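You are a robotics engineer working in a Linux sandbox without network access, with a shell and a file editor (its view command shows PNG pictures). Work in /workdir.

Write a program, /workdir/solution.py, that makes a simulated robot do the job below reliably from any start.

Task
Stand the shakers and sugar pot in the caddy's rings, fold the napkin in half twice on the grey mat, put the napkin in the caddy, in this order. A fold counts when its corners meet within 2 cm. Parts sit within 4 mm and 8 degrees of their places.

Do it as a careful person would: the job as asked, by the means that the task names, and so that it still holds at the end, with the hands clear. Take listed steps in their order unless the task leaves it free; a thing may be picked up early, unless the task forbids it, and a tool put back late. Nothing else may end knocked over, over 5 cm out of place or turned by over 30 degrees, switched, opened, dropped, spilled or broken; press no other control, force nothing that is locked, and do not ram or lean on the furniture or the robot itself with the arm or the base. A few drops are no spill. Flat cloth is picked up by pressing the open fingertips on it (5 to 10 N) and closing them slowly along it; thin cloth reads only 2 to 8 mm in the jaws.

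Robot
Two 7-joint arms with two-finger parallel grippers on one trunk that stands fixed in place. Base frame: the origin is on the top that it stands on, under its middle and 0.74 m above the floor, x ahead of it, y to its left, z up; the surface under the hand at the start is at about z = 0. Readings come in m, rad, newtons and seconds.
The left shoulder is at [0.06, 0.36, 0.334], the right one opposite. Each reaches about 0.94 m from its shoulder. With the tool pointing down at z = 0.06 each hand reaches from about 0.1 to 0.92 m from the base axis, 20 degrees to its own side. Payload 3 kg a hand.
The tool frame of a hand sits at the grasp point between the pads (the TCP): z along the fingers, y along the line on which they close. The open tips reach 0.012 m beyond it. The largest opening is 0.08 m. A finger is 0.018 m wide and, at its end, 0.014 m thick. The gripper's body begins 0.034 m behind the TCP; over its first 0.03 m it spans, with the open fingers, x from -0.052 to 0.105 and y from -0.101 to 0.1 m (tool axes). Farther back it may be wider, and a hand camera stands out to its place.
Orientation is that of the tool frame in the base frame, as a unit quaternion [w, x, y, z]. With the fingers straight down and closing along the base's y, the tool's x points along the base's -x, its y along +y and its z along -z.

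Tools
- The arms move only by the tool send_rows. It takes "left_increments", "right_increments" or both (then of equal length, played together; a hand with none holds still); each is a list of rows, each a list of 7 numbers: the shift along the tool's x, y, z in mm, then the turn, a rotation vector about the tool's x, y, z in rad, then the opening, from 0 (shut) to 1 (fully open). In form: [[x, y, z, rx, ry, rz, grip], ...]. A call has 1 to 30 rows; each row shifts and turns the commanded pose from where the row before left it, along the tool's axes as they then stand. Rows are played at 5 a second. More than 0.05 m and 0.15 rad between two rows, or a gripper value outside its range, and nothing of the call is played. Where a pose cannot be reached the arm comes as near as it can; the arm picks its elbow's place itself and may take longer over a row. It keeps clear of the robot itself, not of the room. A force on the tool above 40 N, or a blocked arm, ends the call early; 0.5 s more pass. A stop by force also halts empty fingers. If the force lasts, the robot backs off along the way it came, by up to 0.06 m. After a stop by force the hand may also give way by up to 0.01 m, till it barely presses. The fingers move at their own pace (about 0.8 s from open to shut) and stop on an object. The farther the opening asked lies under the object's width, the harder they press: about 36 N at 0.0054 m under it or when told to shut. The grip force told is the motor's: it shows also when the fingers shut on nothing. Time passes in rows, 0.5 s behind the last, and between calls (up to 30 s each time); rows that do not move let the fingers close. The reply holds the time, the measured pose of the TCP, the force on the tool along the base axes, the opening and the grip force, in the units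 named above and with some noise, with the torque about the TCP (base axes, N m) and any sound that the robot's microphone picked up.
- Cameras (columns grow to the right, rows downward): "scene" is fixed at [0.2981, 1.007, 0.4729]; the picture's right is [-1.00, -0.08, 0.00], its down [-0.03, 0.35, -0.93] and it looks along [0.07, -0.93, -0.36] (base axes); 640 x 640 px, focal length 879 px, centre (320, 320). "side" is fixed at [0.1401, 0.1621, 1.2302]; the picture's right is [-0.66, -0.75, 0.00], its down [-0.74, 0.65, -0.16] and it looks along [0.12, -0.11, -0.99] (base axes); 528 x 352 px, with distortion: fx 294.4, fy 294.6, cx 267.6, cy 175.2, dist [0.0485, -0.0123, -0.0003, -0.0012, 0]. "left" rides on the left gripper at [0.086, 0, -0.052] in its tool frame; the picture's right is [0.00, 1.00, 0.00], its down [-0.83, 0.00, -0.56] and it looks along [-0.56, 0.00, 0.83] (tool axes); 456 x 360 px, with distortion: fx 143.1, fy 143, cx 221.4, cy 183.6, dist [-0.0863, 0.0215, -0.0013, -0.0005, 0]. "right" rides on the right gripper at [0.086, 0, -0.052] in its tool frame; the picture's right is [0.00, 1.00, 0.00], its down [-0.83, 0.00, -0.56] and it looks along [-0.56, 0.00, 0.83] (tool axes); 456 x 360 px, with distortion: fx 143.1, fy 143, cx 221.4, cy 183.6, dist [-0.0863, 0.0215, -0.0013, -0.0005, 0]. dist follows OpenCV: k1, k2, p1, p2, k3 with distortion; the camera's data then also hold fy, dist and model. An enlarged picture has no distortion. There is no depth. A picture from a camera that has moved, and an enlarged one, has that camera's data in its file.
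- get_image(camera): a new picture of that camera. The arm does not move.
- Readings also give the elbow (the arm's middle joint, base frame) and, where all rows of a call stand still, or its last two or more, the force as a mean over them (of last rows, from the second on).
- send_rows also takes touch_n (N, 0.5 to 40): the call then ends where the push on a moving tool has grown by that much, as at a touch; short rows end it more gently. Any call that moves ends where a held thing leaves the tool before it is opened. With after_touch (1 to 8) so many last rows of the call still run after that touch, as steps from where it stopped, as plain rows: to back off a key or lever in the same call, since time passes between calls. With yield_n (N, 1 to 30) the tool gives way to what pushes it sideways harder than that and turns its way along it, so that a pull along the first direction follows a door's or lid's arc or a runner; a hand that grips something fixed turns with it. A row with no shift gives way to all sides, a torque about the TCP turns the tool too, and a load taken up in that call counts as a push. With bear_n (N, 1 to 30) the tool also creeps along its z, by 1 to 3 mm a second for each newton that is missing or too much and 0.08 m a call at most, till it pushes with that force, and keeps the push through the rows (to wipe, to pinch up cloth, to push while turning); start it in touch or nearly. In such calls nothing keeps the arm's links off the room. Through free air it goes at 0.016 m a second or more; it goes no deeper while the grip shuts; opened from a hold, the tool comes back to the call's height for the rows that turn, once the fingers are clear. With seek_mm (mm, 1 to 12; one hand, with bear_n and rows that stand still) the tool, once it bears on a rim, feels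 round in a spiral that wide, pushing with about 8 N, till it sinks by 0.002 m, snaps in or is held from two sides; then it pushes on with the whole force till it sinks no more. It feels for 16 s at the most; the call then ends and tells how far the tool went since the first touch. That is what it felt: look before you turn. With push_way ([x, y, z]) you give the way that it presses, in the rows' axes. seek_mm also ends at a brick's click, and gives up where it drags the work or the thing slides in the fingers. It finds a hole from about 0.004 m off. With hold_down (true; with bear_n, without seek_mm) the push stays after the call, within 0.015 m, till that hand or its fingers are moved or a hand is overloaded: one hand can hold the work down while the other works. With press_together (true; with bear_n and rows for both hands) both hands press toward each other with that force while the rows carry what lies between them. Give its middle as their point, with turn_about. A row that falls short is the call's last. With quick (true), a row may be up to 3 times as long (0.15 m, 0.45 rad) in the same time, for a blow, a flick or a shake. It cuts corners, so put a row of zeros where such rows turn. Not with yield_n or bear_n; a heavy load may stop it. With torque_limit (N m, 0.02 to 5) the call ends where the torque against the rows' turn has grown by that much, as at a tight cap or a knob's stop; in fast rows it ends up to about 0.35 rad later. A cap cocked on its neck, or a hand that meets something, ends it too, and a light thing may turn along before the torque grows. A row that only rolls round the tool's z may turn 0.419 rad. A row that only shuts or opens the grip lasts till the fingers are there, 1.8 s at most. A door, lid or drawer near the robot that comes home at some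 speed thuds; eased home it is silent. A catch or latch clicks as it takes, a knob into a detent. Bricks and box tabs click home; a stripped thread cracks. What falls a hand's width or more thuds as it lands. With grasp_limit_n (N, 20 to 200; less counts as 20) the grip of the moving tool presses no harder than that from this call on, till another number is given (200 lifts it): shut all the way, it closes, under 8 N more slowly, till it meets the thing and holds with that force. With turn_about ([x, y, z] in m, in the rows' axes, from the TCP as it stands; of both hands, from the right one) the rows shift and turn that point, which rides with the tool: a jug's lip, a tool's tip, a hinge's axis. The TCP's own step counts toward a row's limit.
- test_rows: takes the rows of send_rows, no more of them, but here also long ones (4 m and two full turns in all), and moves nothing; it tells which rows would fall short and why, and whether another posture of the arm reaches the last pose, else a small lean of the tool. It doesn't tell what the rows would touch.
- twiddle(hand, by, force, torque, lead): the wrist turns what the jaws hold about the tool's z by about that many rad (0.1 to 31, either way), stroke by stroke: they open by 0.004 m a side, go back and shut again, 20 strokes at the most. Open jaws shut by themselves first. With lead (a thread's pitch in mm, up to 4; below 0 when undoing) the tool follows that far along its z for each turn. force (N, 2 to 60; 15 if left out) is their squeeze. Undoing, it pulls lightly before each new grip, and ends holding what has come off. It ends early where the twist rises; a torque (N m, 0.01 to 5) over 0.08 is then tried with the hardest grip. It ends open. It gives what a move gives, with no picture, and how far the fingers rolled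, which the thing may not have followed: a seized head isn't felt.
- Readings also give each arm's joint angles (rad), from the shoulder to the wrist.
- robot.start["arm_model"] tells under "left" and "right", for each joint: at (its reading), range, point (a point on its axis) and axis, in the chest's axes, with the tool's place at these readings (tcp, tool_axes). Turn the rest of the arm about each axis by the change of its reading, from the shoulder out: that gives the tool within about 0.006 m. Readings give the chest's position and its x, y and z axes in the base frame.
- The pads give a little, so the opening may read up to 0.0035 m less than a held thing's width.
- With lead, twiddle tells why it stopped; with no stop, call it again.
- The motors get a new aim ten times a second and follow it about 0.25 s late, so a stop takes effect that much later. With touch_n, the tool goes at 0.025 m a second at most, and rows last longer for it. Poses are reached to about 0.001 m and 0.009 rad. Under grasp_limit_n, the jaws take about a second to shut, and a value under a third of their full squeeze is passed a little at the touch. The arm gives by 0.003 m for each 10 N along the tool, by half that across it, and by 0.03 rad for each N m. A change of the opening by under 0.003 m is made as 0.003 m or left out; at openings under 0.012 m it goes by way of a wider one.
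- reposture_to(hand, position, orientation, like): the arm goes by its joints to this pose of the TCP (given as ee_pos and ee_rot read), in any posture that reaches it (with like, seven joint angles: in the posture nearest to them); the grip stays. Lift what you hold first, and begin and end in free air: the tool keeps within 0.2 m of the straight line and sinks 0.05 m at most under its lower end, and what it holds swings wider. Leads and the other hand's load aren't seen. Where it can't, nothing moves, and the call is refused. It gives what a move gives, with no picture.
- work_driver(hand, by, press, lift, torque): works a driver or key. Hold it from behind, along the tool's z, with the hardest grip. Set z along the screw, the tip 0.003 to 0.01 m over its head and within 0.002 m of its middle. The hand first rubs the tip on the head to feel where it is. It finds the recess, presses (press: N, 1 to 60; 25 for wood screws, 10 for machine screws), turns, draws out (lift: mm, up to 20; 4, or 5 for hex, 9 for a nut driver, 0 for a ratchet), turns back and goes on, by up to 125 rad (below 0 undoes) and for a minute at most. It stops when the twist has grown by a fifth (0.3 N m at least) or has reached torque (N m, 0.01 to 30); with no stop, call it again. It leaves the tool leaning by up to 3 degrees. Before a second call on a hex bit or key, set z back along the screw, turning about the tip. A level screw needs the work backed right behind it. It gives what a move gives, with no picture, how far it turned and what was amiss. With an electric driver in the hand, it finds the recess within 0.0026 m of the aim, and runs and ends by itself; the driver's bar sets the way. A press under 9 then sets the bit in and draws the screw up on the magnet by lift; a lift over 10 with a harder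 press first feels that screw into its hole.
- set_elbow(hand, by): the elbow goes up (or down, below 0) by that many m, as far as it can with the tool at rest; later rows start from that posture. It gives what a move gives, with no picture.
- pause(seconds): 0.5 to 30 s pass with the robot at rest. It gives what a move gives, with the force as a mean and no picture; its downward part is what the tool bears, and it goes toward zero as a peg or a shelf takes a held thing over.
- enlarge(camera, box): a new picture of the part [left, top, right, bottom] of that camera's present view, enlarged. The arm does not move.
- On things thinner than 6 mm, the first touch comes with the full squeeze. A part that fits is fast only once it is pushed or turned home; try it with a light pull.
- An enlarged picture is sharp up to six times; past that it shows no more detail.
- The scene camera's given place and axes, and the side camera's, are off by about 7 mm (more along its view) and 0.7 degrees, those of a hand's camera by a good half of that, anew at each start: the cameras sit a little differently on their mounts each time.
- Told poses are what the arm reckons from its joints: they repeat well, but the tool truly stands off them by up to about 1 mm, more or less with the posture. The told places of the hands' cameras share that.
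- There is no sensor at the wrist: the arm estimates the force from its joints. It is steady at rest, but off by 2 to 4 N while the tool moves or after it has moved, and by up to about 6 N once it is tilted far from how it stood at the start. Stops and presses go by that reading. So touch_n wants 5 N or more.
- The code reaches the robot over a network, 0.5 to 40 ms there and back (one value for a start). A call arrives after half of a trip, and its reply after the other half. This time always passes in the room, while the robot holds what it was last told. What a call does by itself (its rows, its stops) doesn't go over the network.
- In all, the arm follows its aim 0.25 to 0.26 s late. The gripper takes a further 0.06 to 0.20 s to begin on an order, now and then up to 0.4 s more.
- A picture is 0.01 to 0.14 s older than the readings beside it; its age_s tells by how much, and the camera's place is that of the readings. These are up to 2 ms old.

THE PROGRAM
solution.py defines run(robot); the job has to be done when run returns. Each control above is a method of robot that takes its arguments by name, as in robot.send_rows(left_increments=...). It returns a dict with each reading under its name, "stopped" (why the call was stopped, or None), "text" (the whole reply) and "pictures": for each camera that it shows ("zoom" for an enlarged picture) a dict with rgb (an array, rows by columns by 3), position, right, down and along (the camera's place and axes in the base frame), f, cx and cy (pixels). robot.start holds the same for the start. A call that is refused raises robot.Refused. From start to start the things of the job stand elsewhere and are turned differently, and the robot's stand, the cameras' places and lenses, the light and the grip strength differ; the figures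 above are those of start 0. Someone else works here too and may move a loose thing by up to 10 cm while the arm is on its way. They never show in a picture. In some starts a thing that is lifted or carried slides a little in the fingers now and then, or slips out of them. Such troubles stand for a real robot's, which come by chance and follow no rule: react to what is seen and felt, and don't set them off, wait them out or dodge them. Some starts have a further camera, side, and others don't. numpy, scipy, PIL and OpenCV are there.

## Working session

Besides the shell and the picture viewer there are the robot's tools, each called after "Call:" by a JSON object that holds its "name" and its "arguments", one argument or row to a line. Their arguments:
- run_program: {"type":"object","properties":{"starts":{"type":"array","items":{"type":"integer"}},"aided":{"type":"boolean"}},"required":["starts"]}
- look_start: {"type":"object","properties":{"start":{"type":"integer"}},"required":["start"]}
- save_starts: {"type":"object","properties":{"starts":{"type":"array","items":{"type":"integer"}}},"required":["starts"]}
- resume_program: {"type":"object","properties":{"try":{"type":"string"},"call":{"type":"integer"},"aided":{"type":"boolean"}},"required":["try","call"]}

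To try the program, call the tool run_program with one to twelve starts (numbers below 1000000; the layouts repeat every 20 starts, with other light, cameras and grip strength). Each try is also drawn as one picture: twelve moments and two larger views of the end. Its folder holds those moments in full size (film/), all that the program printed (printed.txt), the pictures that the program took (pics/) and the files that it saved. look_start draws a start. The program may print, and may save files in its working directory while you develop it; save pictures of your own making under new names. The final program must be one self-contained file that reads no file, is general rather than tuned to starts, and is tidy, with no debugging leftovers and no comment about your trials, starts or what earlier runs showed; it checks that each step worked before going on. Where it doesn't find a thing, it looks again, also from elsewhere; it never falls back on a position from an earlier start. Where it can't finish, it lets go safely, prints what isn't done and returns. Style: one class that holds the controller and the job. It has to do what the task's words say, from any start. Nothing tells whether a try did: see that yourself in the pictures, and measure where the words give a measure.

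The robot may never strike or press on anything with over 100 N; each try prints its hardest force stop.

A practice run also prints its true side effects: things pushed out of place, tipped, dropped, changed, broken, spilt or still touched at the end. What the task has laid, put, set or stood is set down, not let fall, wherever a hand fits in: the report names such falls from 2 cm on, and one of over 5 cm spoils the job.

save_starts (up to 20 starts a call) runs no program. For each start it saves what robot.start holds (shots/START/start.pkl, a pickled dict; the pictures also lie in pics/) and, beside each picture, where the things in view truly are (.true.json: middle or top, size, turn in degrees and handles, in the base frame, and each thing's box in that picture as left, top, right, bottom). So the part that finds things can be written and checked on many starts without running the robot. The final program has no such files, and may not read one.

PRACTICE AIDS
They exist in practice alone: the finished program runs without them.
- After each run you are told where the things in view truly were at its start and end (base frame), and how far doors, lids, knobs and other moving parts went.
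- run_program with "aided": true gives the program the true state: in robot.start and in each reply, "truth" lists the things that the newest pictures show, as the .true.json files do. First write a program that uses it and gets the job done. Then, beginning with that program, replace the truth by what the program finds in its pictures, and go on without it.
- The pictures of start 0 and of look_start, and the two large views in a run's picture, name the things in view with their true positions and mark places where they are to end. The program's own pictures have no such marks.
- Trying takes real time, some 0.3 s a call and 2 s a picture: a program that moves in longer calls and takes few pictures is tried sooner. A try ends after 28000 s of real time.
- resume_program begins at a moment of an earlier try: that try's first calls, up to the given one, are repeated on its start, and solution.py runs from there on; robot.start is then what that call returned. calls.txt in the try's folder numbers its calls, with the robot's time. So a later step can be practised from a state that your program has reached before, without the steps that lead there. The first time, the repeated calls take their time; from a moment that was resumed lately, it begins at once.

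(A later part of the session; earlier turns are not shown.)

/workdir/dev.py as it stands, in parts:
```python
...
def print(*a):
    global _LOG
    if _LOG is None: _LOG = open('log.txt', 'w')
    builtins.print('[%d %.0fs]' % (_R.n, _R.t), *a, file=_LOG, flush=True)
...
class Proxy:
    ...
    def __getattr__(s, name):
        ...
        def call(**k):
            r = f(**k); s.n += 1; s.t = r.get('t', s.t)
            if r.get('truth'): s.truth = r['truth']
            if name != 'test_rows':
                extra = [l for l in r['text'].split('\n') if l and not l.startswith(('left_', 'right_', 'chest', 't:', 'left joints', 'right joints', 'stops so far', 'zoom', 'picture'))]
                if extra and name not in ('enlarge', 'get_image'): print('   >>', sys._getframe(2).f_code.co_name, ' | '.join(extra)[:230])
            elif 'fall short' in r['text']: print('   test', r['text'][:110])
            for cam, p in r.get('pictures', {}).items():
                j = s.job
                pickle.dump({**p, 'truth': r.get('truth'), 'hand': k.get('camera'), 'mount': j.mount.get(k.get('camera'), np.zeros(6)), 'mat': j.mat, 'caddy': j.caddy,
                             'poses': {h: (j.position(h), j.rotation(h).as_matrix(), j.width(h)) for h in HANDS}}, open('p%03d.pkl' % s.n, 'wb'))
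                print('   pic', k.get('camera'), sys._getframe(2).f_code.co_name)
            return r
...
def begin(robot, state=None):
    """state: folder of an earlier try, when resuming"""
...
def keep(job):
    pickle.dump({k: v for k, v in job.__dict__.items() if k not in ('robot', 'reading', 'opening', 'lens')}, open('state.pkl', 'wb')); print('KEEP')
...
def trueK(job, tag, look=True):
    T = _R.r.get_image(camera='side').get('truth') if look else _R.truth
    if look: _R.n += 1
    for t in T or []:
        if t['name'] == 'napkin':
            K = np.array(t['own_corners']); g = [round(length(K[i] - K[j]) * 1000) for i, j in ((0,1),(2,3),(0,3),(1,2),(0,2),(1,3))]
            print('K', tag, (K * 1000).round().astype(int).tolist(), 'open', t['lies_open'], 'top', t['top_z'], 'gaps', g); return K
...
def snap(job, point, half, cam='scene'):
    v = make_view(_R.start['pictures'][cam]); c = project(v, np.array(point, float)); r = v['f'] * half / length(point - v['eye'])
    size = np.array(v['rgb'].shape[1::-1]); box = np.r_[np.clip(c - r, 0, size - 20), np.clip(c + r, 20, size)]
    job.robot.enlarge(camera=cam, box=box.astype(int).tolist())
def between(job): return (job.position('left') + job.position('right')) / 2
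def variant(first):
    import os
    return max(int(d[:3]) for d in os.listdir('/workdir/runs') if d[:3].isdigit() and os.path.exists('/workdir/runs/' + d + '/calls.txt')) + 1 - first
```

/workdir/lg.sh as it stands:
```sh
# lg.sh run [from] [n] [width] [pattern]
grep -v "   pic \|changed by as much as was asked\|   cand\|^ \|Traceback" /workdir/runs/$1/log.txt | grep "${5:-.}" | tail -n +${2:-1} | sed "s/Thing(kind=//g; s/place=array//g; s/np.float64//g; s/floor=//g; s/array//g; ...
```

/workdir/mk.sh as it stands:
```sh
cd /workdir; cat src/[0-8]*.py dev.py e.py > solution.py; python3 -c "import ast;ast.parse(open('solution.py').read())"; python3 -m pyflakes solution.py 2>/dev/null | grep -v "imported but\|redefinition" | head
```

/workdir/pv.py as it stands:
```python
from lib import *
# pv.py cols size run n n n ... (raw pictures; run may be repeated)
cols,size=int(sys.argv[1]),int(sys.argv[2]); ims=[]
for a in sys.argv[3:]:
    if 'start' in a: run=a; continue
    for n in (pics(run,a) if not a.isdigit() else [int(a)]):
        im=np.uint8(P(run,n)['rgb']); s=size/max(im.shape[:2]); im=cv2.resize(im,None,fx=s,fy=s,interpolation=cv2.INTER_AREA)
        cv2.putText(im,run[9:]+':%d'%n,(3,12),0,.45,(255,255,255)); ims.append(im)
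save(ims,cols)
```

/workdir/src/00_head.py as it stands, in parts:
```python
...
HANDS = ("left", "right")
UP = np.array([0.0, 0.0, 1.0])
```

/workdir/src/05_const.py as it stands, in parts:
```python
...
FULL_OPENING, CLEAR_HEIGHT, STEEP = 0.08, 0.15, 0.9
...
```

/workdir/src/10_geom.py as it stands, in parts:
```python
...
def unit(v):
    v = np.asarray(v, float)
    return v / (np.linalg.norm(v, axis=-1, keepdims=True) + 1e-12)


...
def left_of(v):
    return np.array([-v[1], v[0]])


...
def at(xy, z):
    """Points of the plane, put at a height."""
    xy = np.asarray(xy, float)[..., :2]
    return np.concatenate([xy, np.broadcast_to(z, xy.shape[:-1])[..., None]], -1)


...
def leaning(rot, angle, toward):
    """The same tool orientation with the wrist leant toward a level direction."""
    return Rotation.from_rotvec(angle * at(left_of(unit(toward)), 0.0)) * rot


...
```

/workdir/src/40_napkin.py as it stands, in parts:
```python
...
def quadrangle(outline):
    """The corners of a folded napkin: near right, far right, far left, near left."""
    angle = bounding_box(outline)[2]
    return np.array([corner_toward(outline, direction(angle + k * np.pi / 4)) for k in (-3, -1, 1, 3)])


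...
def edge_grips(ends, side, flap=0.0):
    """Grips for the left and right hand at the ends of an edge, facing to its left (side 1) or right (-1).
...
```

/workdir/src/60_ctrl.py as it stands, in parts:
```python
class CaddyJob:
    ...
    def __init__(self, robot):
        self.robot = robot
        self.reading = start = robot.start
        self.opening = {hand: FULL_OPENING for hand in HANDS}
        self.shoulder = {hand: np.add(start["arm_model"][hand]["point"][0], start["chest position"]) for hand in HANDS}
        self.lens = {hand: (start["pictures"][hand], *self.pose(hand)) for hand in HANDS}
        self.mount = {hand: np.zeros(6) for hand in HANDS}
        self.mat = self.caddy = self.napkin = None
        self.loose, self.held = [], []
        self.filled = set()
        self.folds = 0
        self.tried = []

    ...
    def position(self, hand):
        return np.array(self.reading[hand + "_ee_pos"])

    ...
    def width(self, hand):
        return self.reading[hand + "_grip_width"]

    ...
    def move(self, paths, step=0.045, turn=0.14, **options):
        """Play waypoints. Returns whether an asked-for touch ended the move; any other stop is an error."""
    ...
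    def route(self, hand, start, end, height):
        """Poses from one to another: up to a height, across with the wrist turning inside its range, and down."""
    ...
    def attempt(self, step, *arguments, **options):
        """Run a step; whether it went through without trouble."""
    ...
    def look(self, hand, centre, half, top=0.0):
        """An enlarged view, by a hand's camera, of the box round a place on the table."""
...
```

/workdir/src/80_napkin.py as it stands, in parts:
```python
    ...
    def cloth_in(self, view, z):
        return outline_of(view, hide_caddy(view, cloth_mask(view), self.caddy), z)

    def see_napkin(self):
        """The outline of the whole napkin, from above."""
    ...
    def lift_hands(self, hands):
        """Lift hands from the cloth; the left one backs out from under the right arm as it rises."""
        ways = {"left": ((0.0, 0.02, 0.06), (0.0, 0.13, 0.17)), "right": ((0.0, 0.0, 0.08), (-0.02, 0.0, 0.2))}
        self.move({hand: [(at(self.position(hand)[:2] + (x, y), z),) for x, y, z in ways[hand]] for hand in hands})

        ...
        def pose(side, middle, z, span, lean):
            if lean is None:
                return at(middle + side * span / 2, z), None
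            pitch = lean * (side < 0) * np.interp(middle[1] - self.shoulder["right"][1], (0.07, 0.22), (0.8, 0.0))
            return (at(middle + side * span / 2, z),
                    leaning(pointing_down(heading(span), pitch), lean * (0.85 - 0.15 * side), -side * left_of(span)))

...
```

```bash
cd /workdir && python3 ks.py 063 | cut -c1-150; for s in 13 16; do echo "== $s"; sh lg.sh 063_start$s 1 80 200 | grep -v "^Runtime" | tail -5| cut -d']' -f2-; done;  for s in 1 3; do echo "== $s"; sh lg.sh 063_start$s 1 180 150 | grep -v "KEEP\|tray\|>>" | sed -n '/seen1/,$p' | cut -d']' -f2-; done
```

```text
063_start1   n3 ( -4  16  6) (  1   6  1) |( -5  15  5)( 20  -5  4)( 41  -7  4) 50/51 |(  9  15-15)(  9  -1 -5)(-100 147-22) 183/184 [91 184s]  stoppe
063_start2   n3 ( -5  -4  2) ( -4  -5 15) |( -3  -6  1)(  5 -19  3)(127 132 15) 194/194 |(-15  -4  5)(135-131-13)( 81  18-20) 196/197 [91 194s]  stopp
063_start3   n3 ( -3  -3  0) (  2  -2  7) |(  3   4  1)( 85  16 19)( 29 -11 15) 86/88 |( 11   6  3)(-68 106 -7)( 19 -10 -7) 145/145 [93 190s]  stopped
063_start5   n4 ( -3   2  0) (  4 -12  1) |(  2  -2  1)( 32   5 12)( 48 -11 29) 49/57 |(-147 140-25)(  0  -9-12)(-21 -24-24) 209/209 [106 224s]  stopp
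063_start7   n3 ( -2  20  9) ( -2  -2  1) |( -1  20  8)(139 140 25)( 26  -9  6) 197/198 |( 21  26 -3)(-75 134-21)( 24  -5-13) 170/170 [90 180s]  stopp
063_start9   n3 (  1  -9  1) (  0 -10  3) |(  0  -8 -1)( 13 -12  8)(154 124 14) 202/203 |(-27  15 13)(132-146-14)( 51   0-10) 226/227 [91 187s]  stopp
063_start13  n2 [35 77s]  an arm fell short of its aim
063_start16  n2 [34 66s]  stopped in row 12 (left hand): the force on the tool passed its limit [37 73s]  an arm fell short of its aim
== 13
 open 0.81 [([202,-461],(0.84)),([501,-504],(0.4)),([492,-180],(0.7)),([233,-136],(0.53))]
 press [((0.0141),7.1),((0.014),8.0)]
 pinch [(([ 0.2458,-0.1722, 0.0254]),0.0024),(([ 0.4878,-0.2194, 0.0258]),0.002)]
 >> swing left hand out of reach,approached as far as the arm can: row 9 (row 9: the arm would meet the other arm; short by 0.021 m and 0.035 rad)
 Trouble: an arm fell short of its aim
== 16
 Trouble: stopped in row 12 (left hand): the force on the tool passed its limit at 40 N (the readings are from after the stop); the commanded pose is now the measured one
 press [((0.0146),8.0),((0.0153),11.0)]
 pinch [(([ 0.2845,-0.1124, 0.0252]),0.0019),(([ 0.4903,-0.1529, 0.0263]),0.0024)]
 >> swing left hand out of reach,approached as far as the arm can: row 9 (row 9: the arm would meet the other arm; short by 0.01 m and 0.017 rad)
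 Trouble: an arm fell short of its aim
== 1
 K seen1 [[255,-261,1],[251,-245,7],[583,-233,9],[582,-239,8]] open 0.5
 shape 1 [[250,-263],[588,-241],[595,-76],[245,-93]] [ 3. -2. 16. 3.] 0.951
 press [((0.0147),5.4),((0.0149),6.9)]
 pinch [(([ 0.557 ,-0.0931, 0.0253]),0.0022),(([ 0.552 ,-0.2211, 0.0256]),0.0023)]
 K held [[257,-261,1],[253,-246,8],[551,-231,14],[551,-237,15]] open 0.47
 free left [ 405. -100.] [(([403.,-92.]),(0.45))]
 free right [ 398. -270.] [(([ 428.,-260.]),(0.76))]
 K mid [[420,-254,1],[415,-239,7],[529,-232,100],[529,-238,101]] open 0.3
 K laid [[412,-252,1],[407,-237,7],[467,-255,14],[466,-261,14]] open 0.28
 again [0.0037,0.0016]
 K again [[410,-252,1],[405,-237,7],[448,-254,14],[455,-258,3]] open 0.28
 free left [435. -95.] []
 free right [ 428. -260.] [(([ 419.,-263.]),(0.69))]
 K mid [[410,-252,1],[404,-237,7],[504,-257,25],[502,-256,13]] open 0.28
 K seen2 [[410,-252,1],[405,-237,6],[430,-257,5],[451,-259,5]] open 0.28
 shape 2 [[405,-257],[587,-245],[571,-78],[409,-85]] [15. 0. -6. 5.] 1.002
 Trouble: stopped in row 12 (right hand): the force on the tool passed its limit at 41 N (the readings are from after the stop); the commande
 Trouble: stopped in row 3 (right hand): the force on the tool passed its limit at 40 N (the readings are from after the stop); the commanded
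 press [((0.0153),6.3),((0.0151),12.1)]
 pinch [(([ 0.4485,-0.104 , 0.0268]),0.0038),(([ 0.4455,-0.2396, 0.0267]),0.003)]
 K held [[446,-251,15],[446,-234,17],[445,-257,23],[450,-259,10]] open 0.24
 K laid [[609,43,18],[610,61,21],[610,37,26],[552,204,6]] open 0.19
 again [0.0028,0.0022]
 K again [[629,50,41],[633,67,46],[629,49,33],[553,204,6]] open 0.21
 K seen2 [[654,56,28],[663,71,13],[663,55,23],[554,203,6]] open 0.24
== 3
 K seen1 [[249,-253,7],[252,-250,7],[587,-253,13],[585,-251,6]] open 0.51
 shape 1 [[248,-255],[590,-258],[616,-89],[257,-87]] [ 7. 4. 24. 1.] 0.955
 press [((0.0149),5.1),((0.0149),5.6)]
 pinch [(([ 0.5775,-0.1009, 0.0263]),0.0019),(([ 0.5566,-0.2331, 0.0255]),0.0021)]
 K held [[253,-254,8],[257,-251,7],[554,-251,17],[555,-243,15]] open 0.48
 free left [ 417. -111.] [(([ 413.,-103.]),(0.55))]
 free right [ 392. -277.] [(([ 401.,-268.]),(0.79))]
 K mid [[399,-267,8],[403,-265,7],[527,-249,102],[528,-241,100]] open 0.3
 K laid [[397,-268,3],[401,-265,4],[438,-273,17],[439,-265,15]] open 0.26
 again [0.0021,0.0019]
 K again [[397,-270,4],[400,-266,5],[428,-271,7],[438,-252,8]] open 0.25
 free left [427. -98.] []
 free right [ 401. -268.] [(([ 400.,-270.]),(0.92))]
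 K mid [[397,-270,6],[400,-267,6],[486,-280,19],[481,-263,15]] open 0.26
 K seen2 [[397,-271,3],[400,-267,4],[426,-282,18],[482,-255,22]] open 0.26
 shape 2 [[411,-288],[574,-280],[556,-103],[409,-104]] [ -5. 10. -20. 16.] 1.006
 Trouble: stopped in row 11 (right hand): the force on the tool passed its limit at 40 N (the readings are from after the stop); the commande
 press [((0.0155),7.3),((0.0144),8.4)]
 pinch [(([ 0.449 ,-0.1221, 0.0264]),0.0018),(([ 0.4506,-0.269 , 0.0261]),0.0029)]
 K held [[451,-267,12],[451,-265,13],[451,-281,26],[501,-261,19]] open 0.24
 K laid [[610,53,16],[610,56,17],[611,39,29],[574,158,10]] open 0.23
 again [0.0018,0.0025]
 K again [[630,52,25],[630,56,33],[631,36,21],[576,158,6]] open 0.25
 K seen2 [[644,52,13],[655,58,16],[663,42,6],[576,158,6]] open 0.26
```

```bash
cd /workdir && for s in 2 7 9 5; do echo "== $s"; sh lg.sh 063_start$s 1 180 120 | grep -v "KEEP\|tray\|>>\|free\|press" | sed -n '/seen1/,/seen2/p' | cut -d']' -f2- | sed 's/open.*//'; done
```

```text
== 2
 K seen1 [[254,-252,10],[259,-248,8],[583,-237,25],[587,-232,10]] 
 shape 1 [[253,-252],[587,-234],[605,-83],[253,-88]] [ -0. -15. 17. -4.] 0.997
 pinch [(([ 0.5653,-0.0968, 0.0263]),0.0024),(([ 0.5527,-0.2113, 0.0257]),0.0092)]
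 K held [[259,-254,10],[264,-249,8],[558,-222,32],[555,-224,9]] 
 K mid [[415,-259,10],[419,-254,8],[534,-219,119],[595,-102,11]] 
 K laid [[408,-256,10],[412,-251,8],[461,-256,32],[555,-120,26]] 
 again [0.0024,0.0016]
 K again [[406,-258,5],[409,-251,5],[421,-267,12],[529,-119,19]] 
 K mid [[407,-255,10],[410,-250,7],[478,-274,20],[579,-114,21]] 
 K seen2 [[407,-257,6],[410,-251,5],[415,-270,8],[537,-119,20]] 
== 7
 K seen1 [[254,-263,1],[252,-243,10],[584,-233,9],[582,-235,10]] 
 shape 1 [[248,-263],[583,-239],[590,-71],[240,-93]] [ 1. 0. 15. 3.] 0.951
 pinch [(([ 0.5525,-0.0867, 0.0251]),0.0031),(([ 0.547 ,-0.2187, 0.0256]),0.0018)]
 K held [[256,-263,1],[254,-244,10],[547,-233,13],[567,-217,10]] 
 K mid [[417,-254,1],[414,-234,10],[529,-234,99],[600,-94,30]] 
 K laid [[410,-252,1],[408,-233,9],[460,-256,11],[553,-112,31]] 
 again [0.0021,0.0016]
 K again [[406,-251,1],[405,-232,10],[442,-256,20],[550,-111,29]] 
 K mid [[406,-252,1],[404,-232,10],[498,-259,31],[547,-112,27]] 
 K seen2 [[405,-252,1],[404,-232,9],[431,-261,7],[544,-112,26]] 
== 9
 K seen1 [[258,-252,6],[257,-243,5],[589,-260,13],[589,-250,10]] 
 shape 1 [[251,-252],[590,-260],[612,-94],[263,-86]] [ 4. 0. 14. -1.] 0.95
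 pinch [(([ 0.5722,-0.1071, 0.0253]),0.003),(([ 0.5558,-0.2369, 0.0255]),0.0019)]
 K held [[262,-253,6],[262,-245,5],[554,-255,12],[577,-246,8]] 
 K mid [[414,-257,5],[413,-249,5],[529,-253,100],[614,-116,13]] 
 K laid [[410,-257,2],[409,-248,3],[454,-263,12],[571,-133,27]] 
 again [0.0021,0.0016]
 K again [[412,-258,1],[412,-250,3],[435,-261,15],[566,-127,23]] 
 K mid [[413,-258,4],[412,-250,4],[491,-267,25],[565,-124,20]] 
 K seen2 [[412,-258,3],[412,-250,4],[425,-262,12],[566,-126,18]] 
== 5
 K seen1 [[262,-247,10],[265,-249,10],[595,-250,4],[591,-238,3]] 
 shape 1 [[260,-252],[597,-245],[614,-82],[264,-84]] [ 2. -3. 15. 1.] 0.976
 pinch [(([ 0.5749,-0.0954, 0.025 ]),0.0019),(([ 0.5624,-0.2231, 0.026 ]),0.0034)]
 K held [[265,-244,10],[268,-246,10],[562,-236,12],[564,-220,19]] 
 K mid [[406,-268,9],[408,-269,10],[530,-233,98],[532,-218,104]] 
 K laid [[404,-268,7],[406,-270,7],[448,-268,12],[450,-252,19]] 
 again [0.0019,0.0022]
 K again [[397,-268,8],[400,-270,8],[429,-266,33],[430,-253,22]] 
 K mid [[397,-267,9],[399,-269,9],[486,-272,45],[487,-259,33]] 
 K seen2 [[397,-268,8],[399,-270,9],[445,-279,37],[429,-263,20]] 
```

```bash
cd /workdir && ls -d runs/039* runs/040* runs/041* runs/042*; for r in runs/039* runs/040*; do echo == $r; sh lg.sh $(basename $r) 1 30 150 | cut -d']' -f2- | sed 's/open.*//'; done; ls runs/040_start1 | head -40 | tr '\n' ' '
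```

```text
runs/039_start1
runs/040_start1
runs/041_start1
runs/042_start1
== runs/039_start1
 V 0 0.06 8
 pinch [(([ 0.4652,-0.0947, 0.0248]),0.0024),(([ 0.4589,-0.2174, 0.0253]),0.0028)]
 K held [[324,-235,17],[594,-211,16],[595,-226,1],[323,-232,2]] 
 K hang [[434,-239,50],[487,-196,51],[470,-213,50],[459,-240,51]] 
 K laid [[378,-240,14],[427,-180,1],[400,-200,1],[382,-235,2]] 
 K 
 KEEP
== runs/040_start1
 V 1 0.08 8
 pinch [(([ 0.4653,-0.0942, 0.0238]),0.0026),(([ 0.4591,-0.2171, 0.0249]),0.003)]
 K held [[334,-239,16],[582,-222,17],[582,-237,1],[336,-235,3]] 
 K hang [[437,-235,51],[483,-211,62],[467,-231,60],[461,-228,51]] 
 K laid [[391,-248,16],[428,-210,1],[405,-226,7],[412,-223,1]] 
 K 
 KEEP
calls.txt film film.png log.txt p007.pkl p008.pkl p010.pkl p012.pkl p014.pkl p015.pkl pics printed.txt solution.py start.pkl state.pkl 
```

```bash
cd /workdir && sed -n '/^@guarded/,$p' runs/040_start1/solution.py; python3 pv.py 6 210 039_start1 "" 040_start1 ""
```

```text
@guarded
def run(robot):
    job=begin(robot,'/workdir/runs/032_start1'); self=job
    Q=np.array([[295, -240], [623, -234], [642, -73], [289, -78]])/1000
    k=variant(39)
    w,bear=[(0.06,8),(0.08,8)][k]
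    print('V',k,w,bear)
    grips = edge_grips([(Q[2]+Q[3])/2,(Q[0]+Q[1])/2], -1, SIDE_BY_SIDE, 0.0)
    def pics(tag,half=0.06):
        for h in HANDS: job.look(h,job.position(h),half,0.03)
        trueK(job,tag,False)
    self.settle_at("right", at(grips["right"].place, 0.18), grips["right"].rotation, w)
    self.travel("left", at(grips["left"].place, 0.1), grips["left"].rotation, w, 0.13)
    self.carry_edge(grips,[(0,0.016+z) for z in (0.04, 0.02, 0.008, 0.004, 0.002)],0.045)
    self.move({hand: [(None,)] * 4+[(None, None, (1 - part) * w) for part in np.arange(1, 11) / 10] for hand, grip in grips.items()}, bear_n=bear, grasp_limit_n=200)
    self.move({hand: [(self.position(hand) + z * UP,) for z in (0.006, 0.014)] for hand in grips})
    print("pinch", [(self.position(hand), self.width(hand)) for hand in grips]); pics('held')
    self.carry_edge(grips, ((0.0, 0.04), (0.0, 0.2)), 0.02); snap(job,between(job)-0.08*UP,0.14)
    trueK(job,'hang',False)
    self.carry_edge(grips, ((0.11, 0.19),(0.11, 0.165), (0.06, 0.135), (-0.01, 0.075), (-0.05, 0.04), (-0.055, 0.02)), 0.015); snap(job,between(job)-[0.07,0,0],0.12)
    trueK(job,'laid',False)
    self.move({hand: [(None, None, 0.008), (None, None, 0.016), (None, None, 0.03), (None,), (at(self.position(hand), 0.06),)] for hand in HANDS}, 0.02); pics('open',0.08)
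    keep(job)
```

View /workdir/v/m.png

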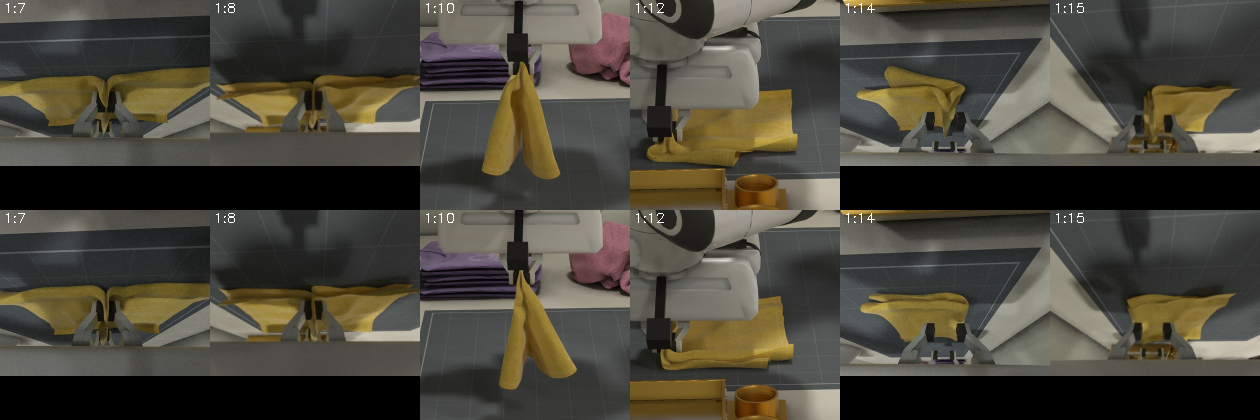

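```bash
cd /workdir
for s in 3 5 9 1; do grep -n "K seen1" runs/063_start$s/log.txt | cut -c1-100; done; sed -n '76,82p' runs/063_start3/calls.txt | cut -c1-100
cat > e.py <<'E'
def lay_w(self, grips, stations, step=0.015):
    """stations: absolute x of the right hand, z, lean"""
    way = grips['right'].inward
    self.move({h: [(at(g.place + (x - grips['right'].place[0]) / way[0] * way, z), leaning(g.rotation, lean, way)) for x, z, lean in stations] for h, g in grips.items()}, step)
def mid_grips(Q):
    a, b = (Q[2] + Q[3]) / 2, (Q[0] + Q[1]) / 2
    along = unit(b - a)
    return edge_grips([a + 0.002 * along, b - 0.005 * along], 1)
def mid_pinch(self, grips, w):
    self.move({h: [(*p, w) for p in self.route(h, self.pose(h), (at(g.place, 0.08), g.rotation), CLEAR_HEIGHT)] for h, g in grips.items()})
    self.move({h: [(at(g.place, 0.017 + z),) for z in (0.04, 0.02, 0.008, 0.004, 0.001)] for h, g in grips.items()})
    self.move({hand: [(None,)] * 3+[(None, None, (1 - part) * w) for part in np.arange(1, 11) / 10] for hand in grips}, bear_n=8, grasp_limit_n=200)
    self.move({hand: [(self.position(hand) + z * UP,) for z in (0.006, 0.014)] for hand in grips})
    print("pinch", [(self.position(hand), self.width(hand)) for hand in grips])
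@guarded
def run(robot):
    job=begin(robot,'/workdir/runs/063_start3'); self=job; job.folds=1; job.napkin=np.array([0.42,-0.17])
    Q=quadrangle(job.cloth_in(job.look('right',job.napkin,0.27,0.02),0.004)); print(Q)
    k=variant(64)
    w,lean=[(0.05,0.5),(0.05,0.0),(0.06,0.7)][k]
    grips=mid_grips(Q); mid_pinch(job,grips,w); trueK(job,'held')
    x=grips['right'].place[0]
    lay_w(job,grips,[(x,0.04,0),(x,0.17,0),(0.31,0.175,lean)],0.025); snap(job,between(job)-0.08*UP,0.14); trueK(job,'hang',False)
    lay_w(job,grips,[(0.36,0.155,lean),(0.43,0.13,lean)]); snap(job,between(job)-0.08*UP,0.14); trueK(job,'touch',False)
    lay_w(job,grips,[(0.51,0.075,lean*0.5),(0.56,0.04,0),(0.61,0.024,0)]); snap(job,between(job)-[0.07,0,0],0.14); trueK(job,'laid',False)
    self.move({hand: [(None, None, 0.008), (None, None, 0.016), (None, None, 0.03), (None,), (at(self.position(hand), 0.07),)] for hand in HANDS}, 0.02)
    self.lift_hands(HANDS); job.napkin=np.array([0.52,-0.17]); job.folds=2; job.see_napkin(); snap(job,[0.53,-0.17,0],0.12); keep(job)
E
sh mk.sh
```

```text
43:[70 140s] K seen1 [[249, -253, 7], [252, -250, 7], [587, -253, 13], [585, -251, 6]] open 0.51 top
49:[83 178s] K seen1 [[262, -247, 10], [265, -249, 10], [595, -250, 4], [591, -238, 3]] open 0.51 to
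42:[68 141s] K seen1 [[258, -252, 6], [257, -243, 5], [589, -260, 13], [589, -250, 10]] open 0.51 to
42:[68 138s] K seen1 [[255, -261, 1], [251, -245, 7], [583, -233, 9], [582, -239, 8]] open 0.5 top 0
76 155.9 s enlarge
77 155.9 s enlarge
78 157.2 s send_rows
79 159.2 s send_rows
80 159.2 s get_image
81 167.3 s send_rows
82 167.3 s get_image
```

Call:
{"name": "resume_program", "arguments": {
  "try": "063_start3",
  "call": 70,
  "aided": true
}}

```text
start 3: the program ran to its end; ended at 151 s after 5 calls; force stops 1, the hardest at 40 N; side effects: spring napkin is still touched; picture: runs/064_start3/film.png
truly, at the start (base frame, m): shaker middle [0.132, 0.166, 0.037], turned 78.0 degrees; shaker middle [0.346, 0.255, 0.037], turned 122.0 degrees; sugar pot middle [0.369, 0.358, 0.037], turned 122.0 degrees; napkin middle [0.276, 0.108, 0.014], its own corners [[0.219, 0.187, 0.001], [0.19, 0.031, 0.001], [0.351, 0.022, 0.001], [0.353, 0.205, 0.001]], 30% lying open; grey mat top [0.4, -0.285, 0.0], turned 90.0 degrees; caddy top [0.575, 0.125, 0.005], turned 90.0 degrees; caddy middle [0.544, 0.125, 0.013], turned 90.0 degrees
truly, at the end (base frame, m): shaker middle [0.132, 0.166, 0.037], turned 78.0 degrees; shaker middle [0.346, 0.255, 0.037], turned 122.0 degrees; sugar pot middle [0.369, 0.358, 0.037], turned 122.0 degrees; napkin middle [0.426, -0.169, 0.003], its own corners [[0.266, -0.251, 0.008], [0.269, -0.248, 0.007], [0.574, -0.248, 0.013], [0.573, -0.246, 0.005]], 46% lying open; grey mat top [0.4, -0.285, 0.0], turned 90.0 degrees; caddy top [0.575, 0.125, 0.005], turned 90.0 degrees; caddy middle [0.544, 0.125, 0.013], turned 90.0 degrees
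EXC RuntimeError: stopped in row 10 (right hand): the force on the tool passed its limit at 40 N (the readings are
```

```bash
cd /workdir && cat > kl.sh <<'E'
# kl.sh run : compact log
sh lg.sh $1 1 ${2:-40} ${3:-130} | grep -v "KEEP\|^RuntimeError\|>> attempt" | cut -d']' -f2- | sed 's/ open 0/ 0/'
E
sh kl.sh 064_start3; python3 pv.py 5 250 064_start3 snap see_nap look_from
```

```text
 [[ 0.2473 -0.2549]
 >> mid_pinch stopped in row 10 (right hand): the force on the tool passed its limit at 40 N (the readings are from after Traceback (most recent call last):
  File "/workdir/pv.py", line 9, in <module>
    save(ims,cols)
    ~~~~^^^^^^^^^^
  File "/workdir/lib.py", line 9, in save
    h=max(i.shape[0] for i in ims); w=max(i.shape[1] for i in ims)
ValueError: max() iterable argument is empty
```

View /workdir/v/m.png

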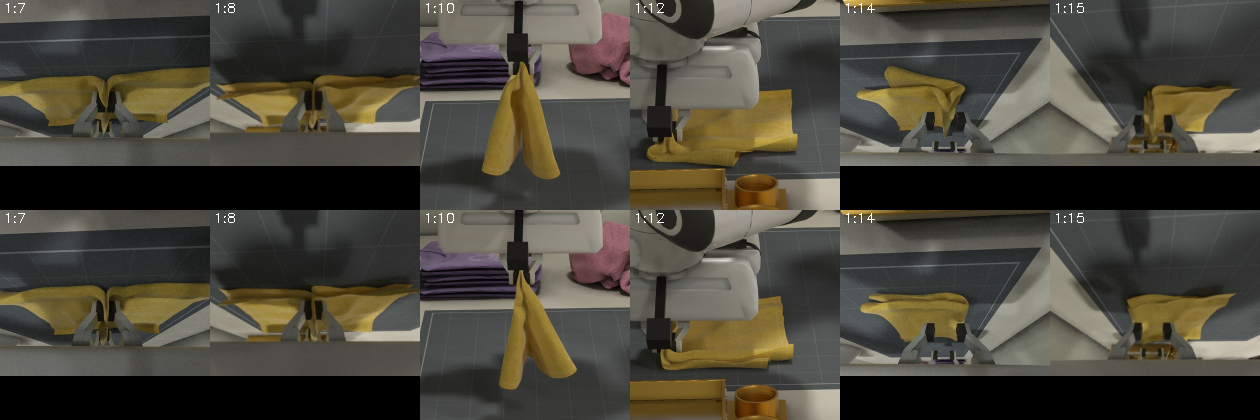

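```bash
cd /workdir && python3 - <<'E'
s=open('dev.py').read()
s=s.replace("""            if name != 'test_rows':
""","""            if r.get('stopped') and 'limit' in r['stopped']: print('STOP', [(np.round(r[h+'_ft_force']).tolist(), np.round(r[h+'_ee_pos'],3).tolist(), r[h+'_grip_width'], np.round(r[h+'_joint angles'],2).tolist()) for h in HANDS if h in r['stopped']])
            if name != 'test_rows':
""")
open('dev.py','w').write(s)
s=open('e.py').read()
s=s.replace("""    self.move({hand: [(None,)] * 3+[(None, None, (1 - part) * w) for part in np.arange(1, 11) / 10] for hand in grips}, bear_n=8, grasp_limit_n=200)
""","""    print('J',[np.round(self.reading[h+'_joint angles'],2).tolist() for h in HANDS])
    for rests in (3,0,0):
        w=min(w,max(map(self.width,grips)))
        if self.attempt(self.move,{hand: [(None,)] * rests+[(None, None, o) for o in np.linspace(w,0,2+int(w/0.005))[1:]] for hand in grips}, bear_n=7, grasp_limit_n=200): break
""").replace("variant(64)","variant(65)")
open('e.py','w').write(s)
E
sh mk.sh
```

```text
(no output)
```

Call:
{"name": "resume_program", "arguments": {
  "try": "063_start3",
  "call": 70,
  "aided": true
}}

```text
start 3: the program ran to its end; ended at 174 s after 19 calls; force stops 0; side effects: none; picture: runs/065_start3/film.png
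truly, at the start (base frame, m): shaker middle [0.132, 0.166, 0.037], turned 78.0 degrees; shaker middle [0.346, 0.255, 0.037], turned 122.0 degrees; sugar pot middle [0.369, 0.358, 0.037], turned 122.0 degrees; napkin middle [0.276, 0.108, 0.014], its own corners [[0.219, 0.187, 0.001], [0.19, 0.031, 0.001], [0.351, 0.022, 0.001], [0.353, 0.205, 0.001]], 30% lying open; grey mat top [0.4, -0.285, 0.0], turned 90.0 degrees; caddy top [0.575, 0.125, 0.005], turned 90.0 degrees; caddy middle [0.544, 0.125, 0.013], turned 90.0 degrees
truly, at the end (base frame, m): shaker middle [0.132, 0.166, 0.037], turned 78.0 degrees; shaker middle [0.346, 0.255, 0.037], turned 122.0 degrees; sugar pot middle [0.369, 0.358, 0.037], turned 122.0 degrees; napkin middle [0.542, -0.164, 0.005], its own corners [[0.397, -0.161, 0.007], [0.456, -0.265, 0.003], [0.485, -0.252, 0.001], [0.484, -0.164, 0.002]], 34% lying open; grey mat top [0.4, -0.285, 0.0], turned 90.0 degrees; caddy top [0.575, 0.125, 0.005], turned 90.0 degrees; caddy middle [0.544, 0.125, 0.013], turned 90.0 degrees
```

```bash
cd /workdir && sh kl.sh 065_start3 40 190; python3 pv.py 5 250 065_start3 snap look_from
```

```text
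 [[ 0.2473 -0.2552]
 J [[0.57,0.69,0.29,2.06,-0.21,0.31,-0.7],[-0.11,0.39,0.4,2.74,0.21,-0.01,-1.42]]
 pinch [(([ 0.4346,-0.1072, 0.0257]),0.0073),(([ 0.4212,-0.2335, 0.0267]),0.0019)]
 K held [[264,-247,8],[267,-244,7],[568,-241,12],[571,-238,6]] 0.45
 K hang [[308,-199,8],[264,-237,17],[329,-212,18],[352,-166,8]] 0.12
 K touch [[314,-197,3],[347,-256,1],[398,-234,1],[384,-178,1]] 0.21
 K laid [[399,-159,8],[456,-264,3],[485,-251,1],[485,-164,2]] 0.33
 K seen2 [[397,-161,7],[456,-265,3],[485,-252,1],[484,-164,2]] 0.34
```

View /workdir/v/m.png

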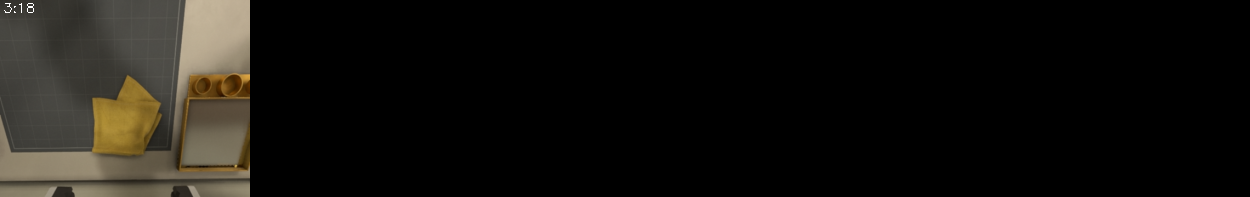

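```bash
cd /workdir && python3 - <<'E'
s=open('e.py').read()
i=s.index("    self.move({h: [(at(g.place, 0.017"); j=s.index("    self.move({hand: [(self.position(hand) + z * UP,)")
s=s[:i]+"""    down=[(w,z) for z in (0.04, 0.03, 0.02, 0.008, 0.003, 0, 0, 0)]
    for _ in range(3):
        closing=[(o,0) for o in np.linspace(w,0,2+int(w/0.005))[1:]]
        if self.attempt(self.move,{h: [(at(g.place,0.012+z),g.rotation,o) for o,z in down+closing] for h,g in grips.items()}, grasp_limit_n=200): break
        down,w=[],min(w,max(map(self.width,grips)))
    print("press", [(self.position(hand)[2], self.reading[hand + "_ft_force"]) for hand in grips])
"""+s[j:]
s=s.replace("variant(65)","variant(66)").replace("[(0.05,0.5),(0.05,0.0),(0.06,0.7)]","[(0.08,0.5),(0.08,0.0),(0.065,0.5)]")
open('e.py','w').write(s)
s=open('dev.py').read()
s=s.replace("print('   pic', k.get('camera'), sys._getframe(2).f_code.co_name)","print('   pic', k.get('camera'), sys._getframe(2).f_code.co_name, sys._getframe(1).f_code.co_name)")
open('dev.py','w').write(s)
E
sh mk.sh
```

```text
(no output)
```

Call:
{"name": "resume_program", "arguments": {
  "try": "063_start3",
  "call": 70,
  "aided": true
}}

```text
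start 3: the program ran to its end; ended at 173 s after 20 calls; force stops 3, the hardest at 40 N; side effects: none; picture: runs/066_start3/film.png
truly, at the start (base frame, m): shaker middle [0.132, 0.166, 0.037], turned 78.0 degrees; shaker middle [0.346, 0.255, 0.037], turned 122.0 degrees; sugar pot middle [0.369, 0.358, 0.037], turned 122.0 degrees; napkin middle [0.276, 0.108, 0.014], its own corners [[0.219, 0.187, 0.001], [0.19, 0.031, 0.001], [0.351, 0.022, 0.001], [0.353, 0.205, 0.001]], 30% lying open; grey mat top [0.4, -0.285, 0.0], turned 90.0 degrees; caddy top [0.575, 0.125, 0.005], turned 90.0 degrees; caddy middle [0.544, 0.125, 0.013], turned 90.0 degrees
truly, at the end (base frame, m): shaker middle [0.132, 0.166, 0.037], turned 78.0 degrees; shaker middle [0.346, 0.255, 0.037], turned 122.0 degrees; sugar pot middle [0.369, 0.358, 0.037], turned 122.0 degrees; napkin middle [0.523, -0.119, 0.015], its own corners [[0.447, -0.217, 0.01], [0.461, -0.205, 0.024], [0.471, -0.064, 0.003], [0.464, -0.077, 0.001]], 20% lying open; grey mat top [0.4, -0.285, 0.0], turned 90.0 degrees; caddy top [0.575, 0.125, 0.005], turned 90.0 degrees; caddy middle [0.544, 0.125, 0.013], turned 90.0 degrees
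```

```bash
cd /workdir && sh kl.sh 066_start3 40 190; python3 pv.py 5 250 066_start3 snap look_from
```

```text
 [[ 0.2473 -0.2552]
 STOP [([1.0,-0.0,1.0],[0.422,-0.235,0.016],0.08,[-0.09,0.39,0.39,2.74,0.22,-0.02,-1.42])]
 Trouble: stopped in row 8 (right hand): the force on the tool passed its limit at 40 N (the readings are from after the stop); the commanded pose is now the measured one
 STOP [([0.0,1.0,1.0],[0.423,-0.234,0.016],0.0699,[-0.08,0.39,0.37,2.74,0.22,-0.01,-1.41])]
 Trouble: stopped in row 2 (right hand): the force on the tool passed its limit at 40 N (the readings are from after the stop); the commanded pose is now the measured one
 STOP [([-1.0,0.0,-2.0],[0.423,-0.234,0.016],0.0598,[-0.08,0.39,0.38,2.74,0.22,-0.01,-1.42])]
 Trouble: stopped in row 2 (right hand): the force on the tool passed its limit at 40 N (the readings are from after the stop); the commanded pose is now the measured one
 press [((0.0155),[1.7,0.6,0.4]),((0.0161),[-1.0,0.4,-1.8])]
 pinch [(([ 0.4356,-0.1072, 0.0289]),0.0018),(([ 0.4228,-0.2322, 0.0288]),0.0)]
 K held [[248,-237,8],[253,-232,7],[583,-232,13],[582,-233,8]] 0.47
 K hang [[326,-216,8],[332,-202,6],[370,-82,10],[373,-91,6]] 0.16
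 K touch [[332,-217,8],[337,-204,6],[379,-89,4],[377,-97,1]] 0.17
 K laid [[449,-216,14],[470,-203,34],[480,-79,1],[467,-76,1]] 0.2
 K seen2 [[447,-217,10],[461,-205,24],[471,-64,3],[464,-77,1]] 0.2
```

View /workdir/v/m.png

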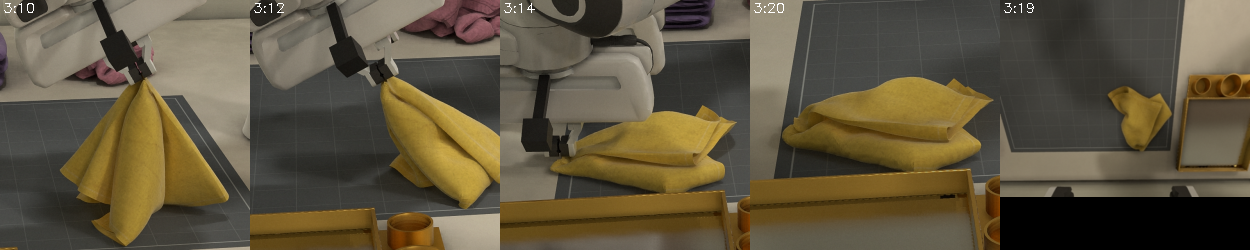

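```bash
cd /workdir && python3 - <<'E'
import pickle,numpy as np
st=pickle.load(open('runs/063_start3/start.pkl','rb')); m=st['arm_model']['right']; print(np.round(m['range'],2).tolist())
s=open('e.py').read()
s=s.replace("""    down=[(w,z)""","""    J=lambda t:print('J',t,np.round(self.reading['right_joint angles'],2).tolist(),self.reading['right_elbow'])
    J('hover')
    self.reading=self.robot.set_elbow(hand='right',by=-0.06); J('elbow')
    down=[(w,z)""").replace("""    print("press",""","""    J('press'); print("press",""").replace("variant(66)","variant(67)")
s=s.replace("trueK(job,'hang',False)","trueK(job,'hang',False); print(np.round(self.reading['right_joint angles'],2))").replace("trueK(job,'laid',False)","trueK(job,'laid',False); print(np.round(self.reading['right_joint angles'],2))")
open('e.py','w').write(s)
E
sh mk.sh
```

```text
[[-2.86, 2.86], [-1.73, 1.73], [-2.86, 2.86], [0.1, 3.04], [-2.86, 2.86], [-0.58, 3.12], [-3.65, 2.08]]
```

Call:
{"name": "resume_program", "arguments": {
  "try": "063_start3",
  "call": 70,
  "aided": true
}}

```text
start 3: the program ran to its end; ended at 184 s after 19 calls; force stops 0; side effects: none; picture: runs/067_start3/film.png
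truly, at the start (base frame, m): shaker middle [0.132, 0.166, 0.037], turned 78.0 degrees; shaker middle [0.346, 0.255, 0.037], turned 122.0 degrees; sugar pot middle [0.369, 0.358, 0.037], turned 122.0 degrees; napkin middle [0.276, 0.108, 0.014], its own corners [[0.219, 0.187, 0.001], [0.19, 0.031, 0.001], [0.351, 0.022, 0.001], [0.353, 0.205, 0.001]], 30% lying open; grey mat top [0.4, -0.285, 0.0], turned 90.0 degrees; caddy top [0.575, 0.125, 0.005], turned 90.0 degrees; caddy middle [0.544, 0.125, 0.013], turned 90.0 degrees
truly, at the end (base frame, m): shaker middle [0.132, 0.166, 0.037], turned 78.0 degrees; shaker middle [0.346, 0.255, 0.037], turned 122.0 degrees; sugar pot middle [0.369, 0.358, 0.037], turned 122.0 degrees; napkin middle [0.562, -0.183, 0.004], its own corners [[0.456, -0.265, 0.005], [0.469, -0.267, 0.007], [0.488, -0.245, 0.001], [0.469, -0.23, 0.001]], 29% lying open; grey mat top [0.4, -0.285, 0.0], turned 90.0 degrees; caddy top [0.575, 0.125, 0.005], turned 90.0 degrees; caddy middle [0.544, 0.125, 0.013], turned 90.0 degrees
```

```bash
cd /workdir && sh kl.sh 067_start3 40 190; python3 pv.py 5 250 067_start3 snap look_from
```

```text
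 [[ 0.2473 -0.2552]
 J hover [-0.25,0.13,0.59,2.8,0.36,0.18,-1.48] [0.1782,-0.343,0.6379]
 J elbow [-1.18,0.58,1.2,2.7,-1.13,0.43,-0.43] [0.2059,-0.515,0.5811]
 J press [-0.89,0.7,0.85,2.59,-1.44,0.36,-0.21] [0.2631,-0.5119,0.54]
 press [((0.0153),[2.6,0.7,5.0]),((0.0149),[0.2,2.5,9.5])]
 pinch [(([ 0.4349,-0.1068, 0.0264]),0.0083),(([ 0.4206,-0.2338, 0.0255]),0.0029)]
 K held [[276,-254,8],[283,-251,8],[557,-247,11],[562,-239,5]] 0.42
 K hang [[257,-232,16],[258,-232,30],[306,-218,24],[298,-202,12]] 0.1
 [-1.65 0.87 1.79 2.8 -0.52 1.11 -0.65]
 K touch [[354,-252,2],[366,-253,3],[388,-231,1],[366,-219,1]] 0.14
 K laid [[456,-265,5],[469,-267,7],[488,-245,1],[469,-230,1]] 0.25
 [-0.79 0.93 0.88 2.09 -1.02 0.62 -0.69]
 K seen2 [[456,-265,5],[469,-267,7],[488,-245,1],[469,-230,1]] 0.29
```

View /workdir/v/m.png

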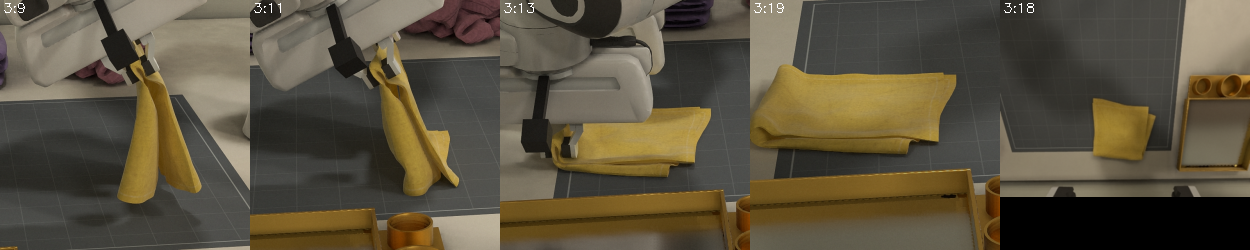

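```bash
cd /workdir && python3 - <<'E'
s=open('e.py').read()
i=s.index("    a, b = (Q[2]"); j=s.index("def mid_pinch")
s=s[:i]+"""    b = (Q[0] + Q[1]) / 2; left = left_of(unit(Q[1] - Q[0]))
    a = b + ((Q[2] + Q[3]) / 2 - b) @ left * left
    return edge_grips([a - 0.002 * left, b + 0.005 * left], 1)
"""+s[j:]
s=s.replace("variant(67)","variant(68)").replace("by=-0.06","by=-0.035").replace("(0.61,0.024,0)","(0.59,0.024,0)").replace("(0.56,0.04,0)","(0.55,0.04,0)")
open('e.py','w').write(s)
E
sh mk.sh
```

```text
(no output)
```

Call:
{"name": "resume_program", "arguments": {
  "try": "063_start3",
  "call": 70,
  "aided": true
}}

```text
start 3: the program ran to its end; ended at 182 s after 19 calls; force stops 0; side effects: none; picture: runs/068_start3/film.png
truly, at the start (base frame, m): shaker middle [0.132, 0.166, 0.037], turned 78.0 degrees; shaker middle [0.346, 0.255, 0.037], turned 122.0 degrees; sugar pot middle [0.369, 0.358, 0.037], turned 122.0 degrees; napkin middle [0.276, 0.108, 0.014], its own corners [[0.219, 0.187, 0.001], [0.19, 0.031, 0.001], [0.351, 0.022, 0.001], [0.353, 0.205, 0.001]], 30% lying open; grey mat top [0.4, -0.285, 0.0], turned 90.0 degrees; caddy top [0.575, 0.125, 0.005], turned 90.0 degrees; caddy middle [0.544, 0.125, 0.013], turned 90.0 degrees
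truly, at the end (base frame, m): shaker middle [0.132, 0.166, 0.037], turned 78.0 degrees; shaker middle [0.346, 0.255, 0.037], turned 122.0 degrees; sugar pot middle [0.369, 0.358, 0.037], turned 122.0 degrees; napkin middle [0.541, -0.16, 0.005], its own corners [[0.459, -0.242, 0.006], [0.465, -0.241, 0.007], [0.447, -0.225, 0.001], [0.437, -0.196, 0.001]], 27% lying open; grey mat top [0.4, -0.285, 0.0], turned 90.0 degrees; caddy top [0.575, 0.125, 0.005], turned 90.0 degrees; caddy middle [0.544, 0.125, 0.013], turned 90.0 degrees
```

```bash
cd /workdir && sh kl.sh 068_start3 40 190; python3 pv.py 5 250 068_start3 snap look_from
```

```text
 [[ 0.2473 -0.2552]
 J hover [-0.23,0.13,0.57,2.79,0.35,0.2,-1.57] [0.1772,-0.342,0.6379]
 J elbow [-1.08,0.43,1.14,2.74,-0.87,0.32,-0.69] [0.2029,-0.469,0.6071]
 J press [-0.65,0.56,0.65,2.62,-1.21,0.18,-0.45] [0.2691,-0.4559,0.566]
 press [((0.0152),[0.4,-2.1,6.4]),((0.0151),[-2.6,1.1,11.1])]
 pinch [(([ 0.4203,-0.1064, 0.0257]),0.0032),(([ 0.4193,-0.233 , 0.0257]),0.0029)]
 K held [[286,-253,7],[293,-251,7],[563,-239,11],[567,-231,5]] 0.41
 K hang [[284,-241,28],[282,-240,39],[313,-228,9],[298,-197,1]] 0.07
 [-1.7 0.73 1.87 2.8 -0.4 1.09 -0.83]
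 K touch [[382,-253,1],[386,-250,4],[366,-238,1],[351,-212,1]] 0.14
 K laid [[458,-245,6],[465,-243,7],[446,-228,1],[436,-199,1]] 0.24
 [-0.68 0.83 0.79 2.15 -0.89 0.53 -0.82]
 K seen2 [[459,-242,6],[465,-241,7],[447,-225,1],[437,-196,1]] 0.27
```

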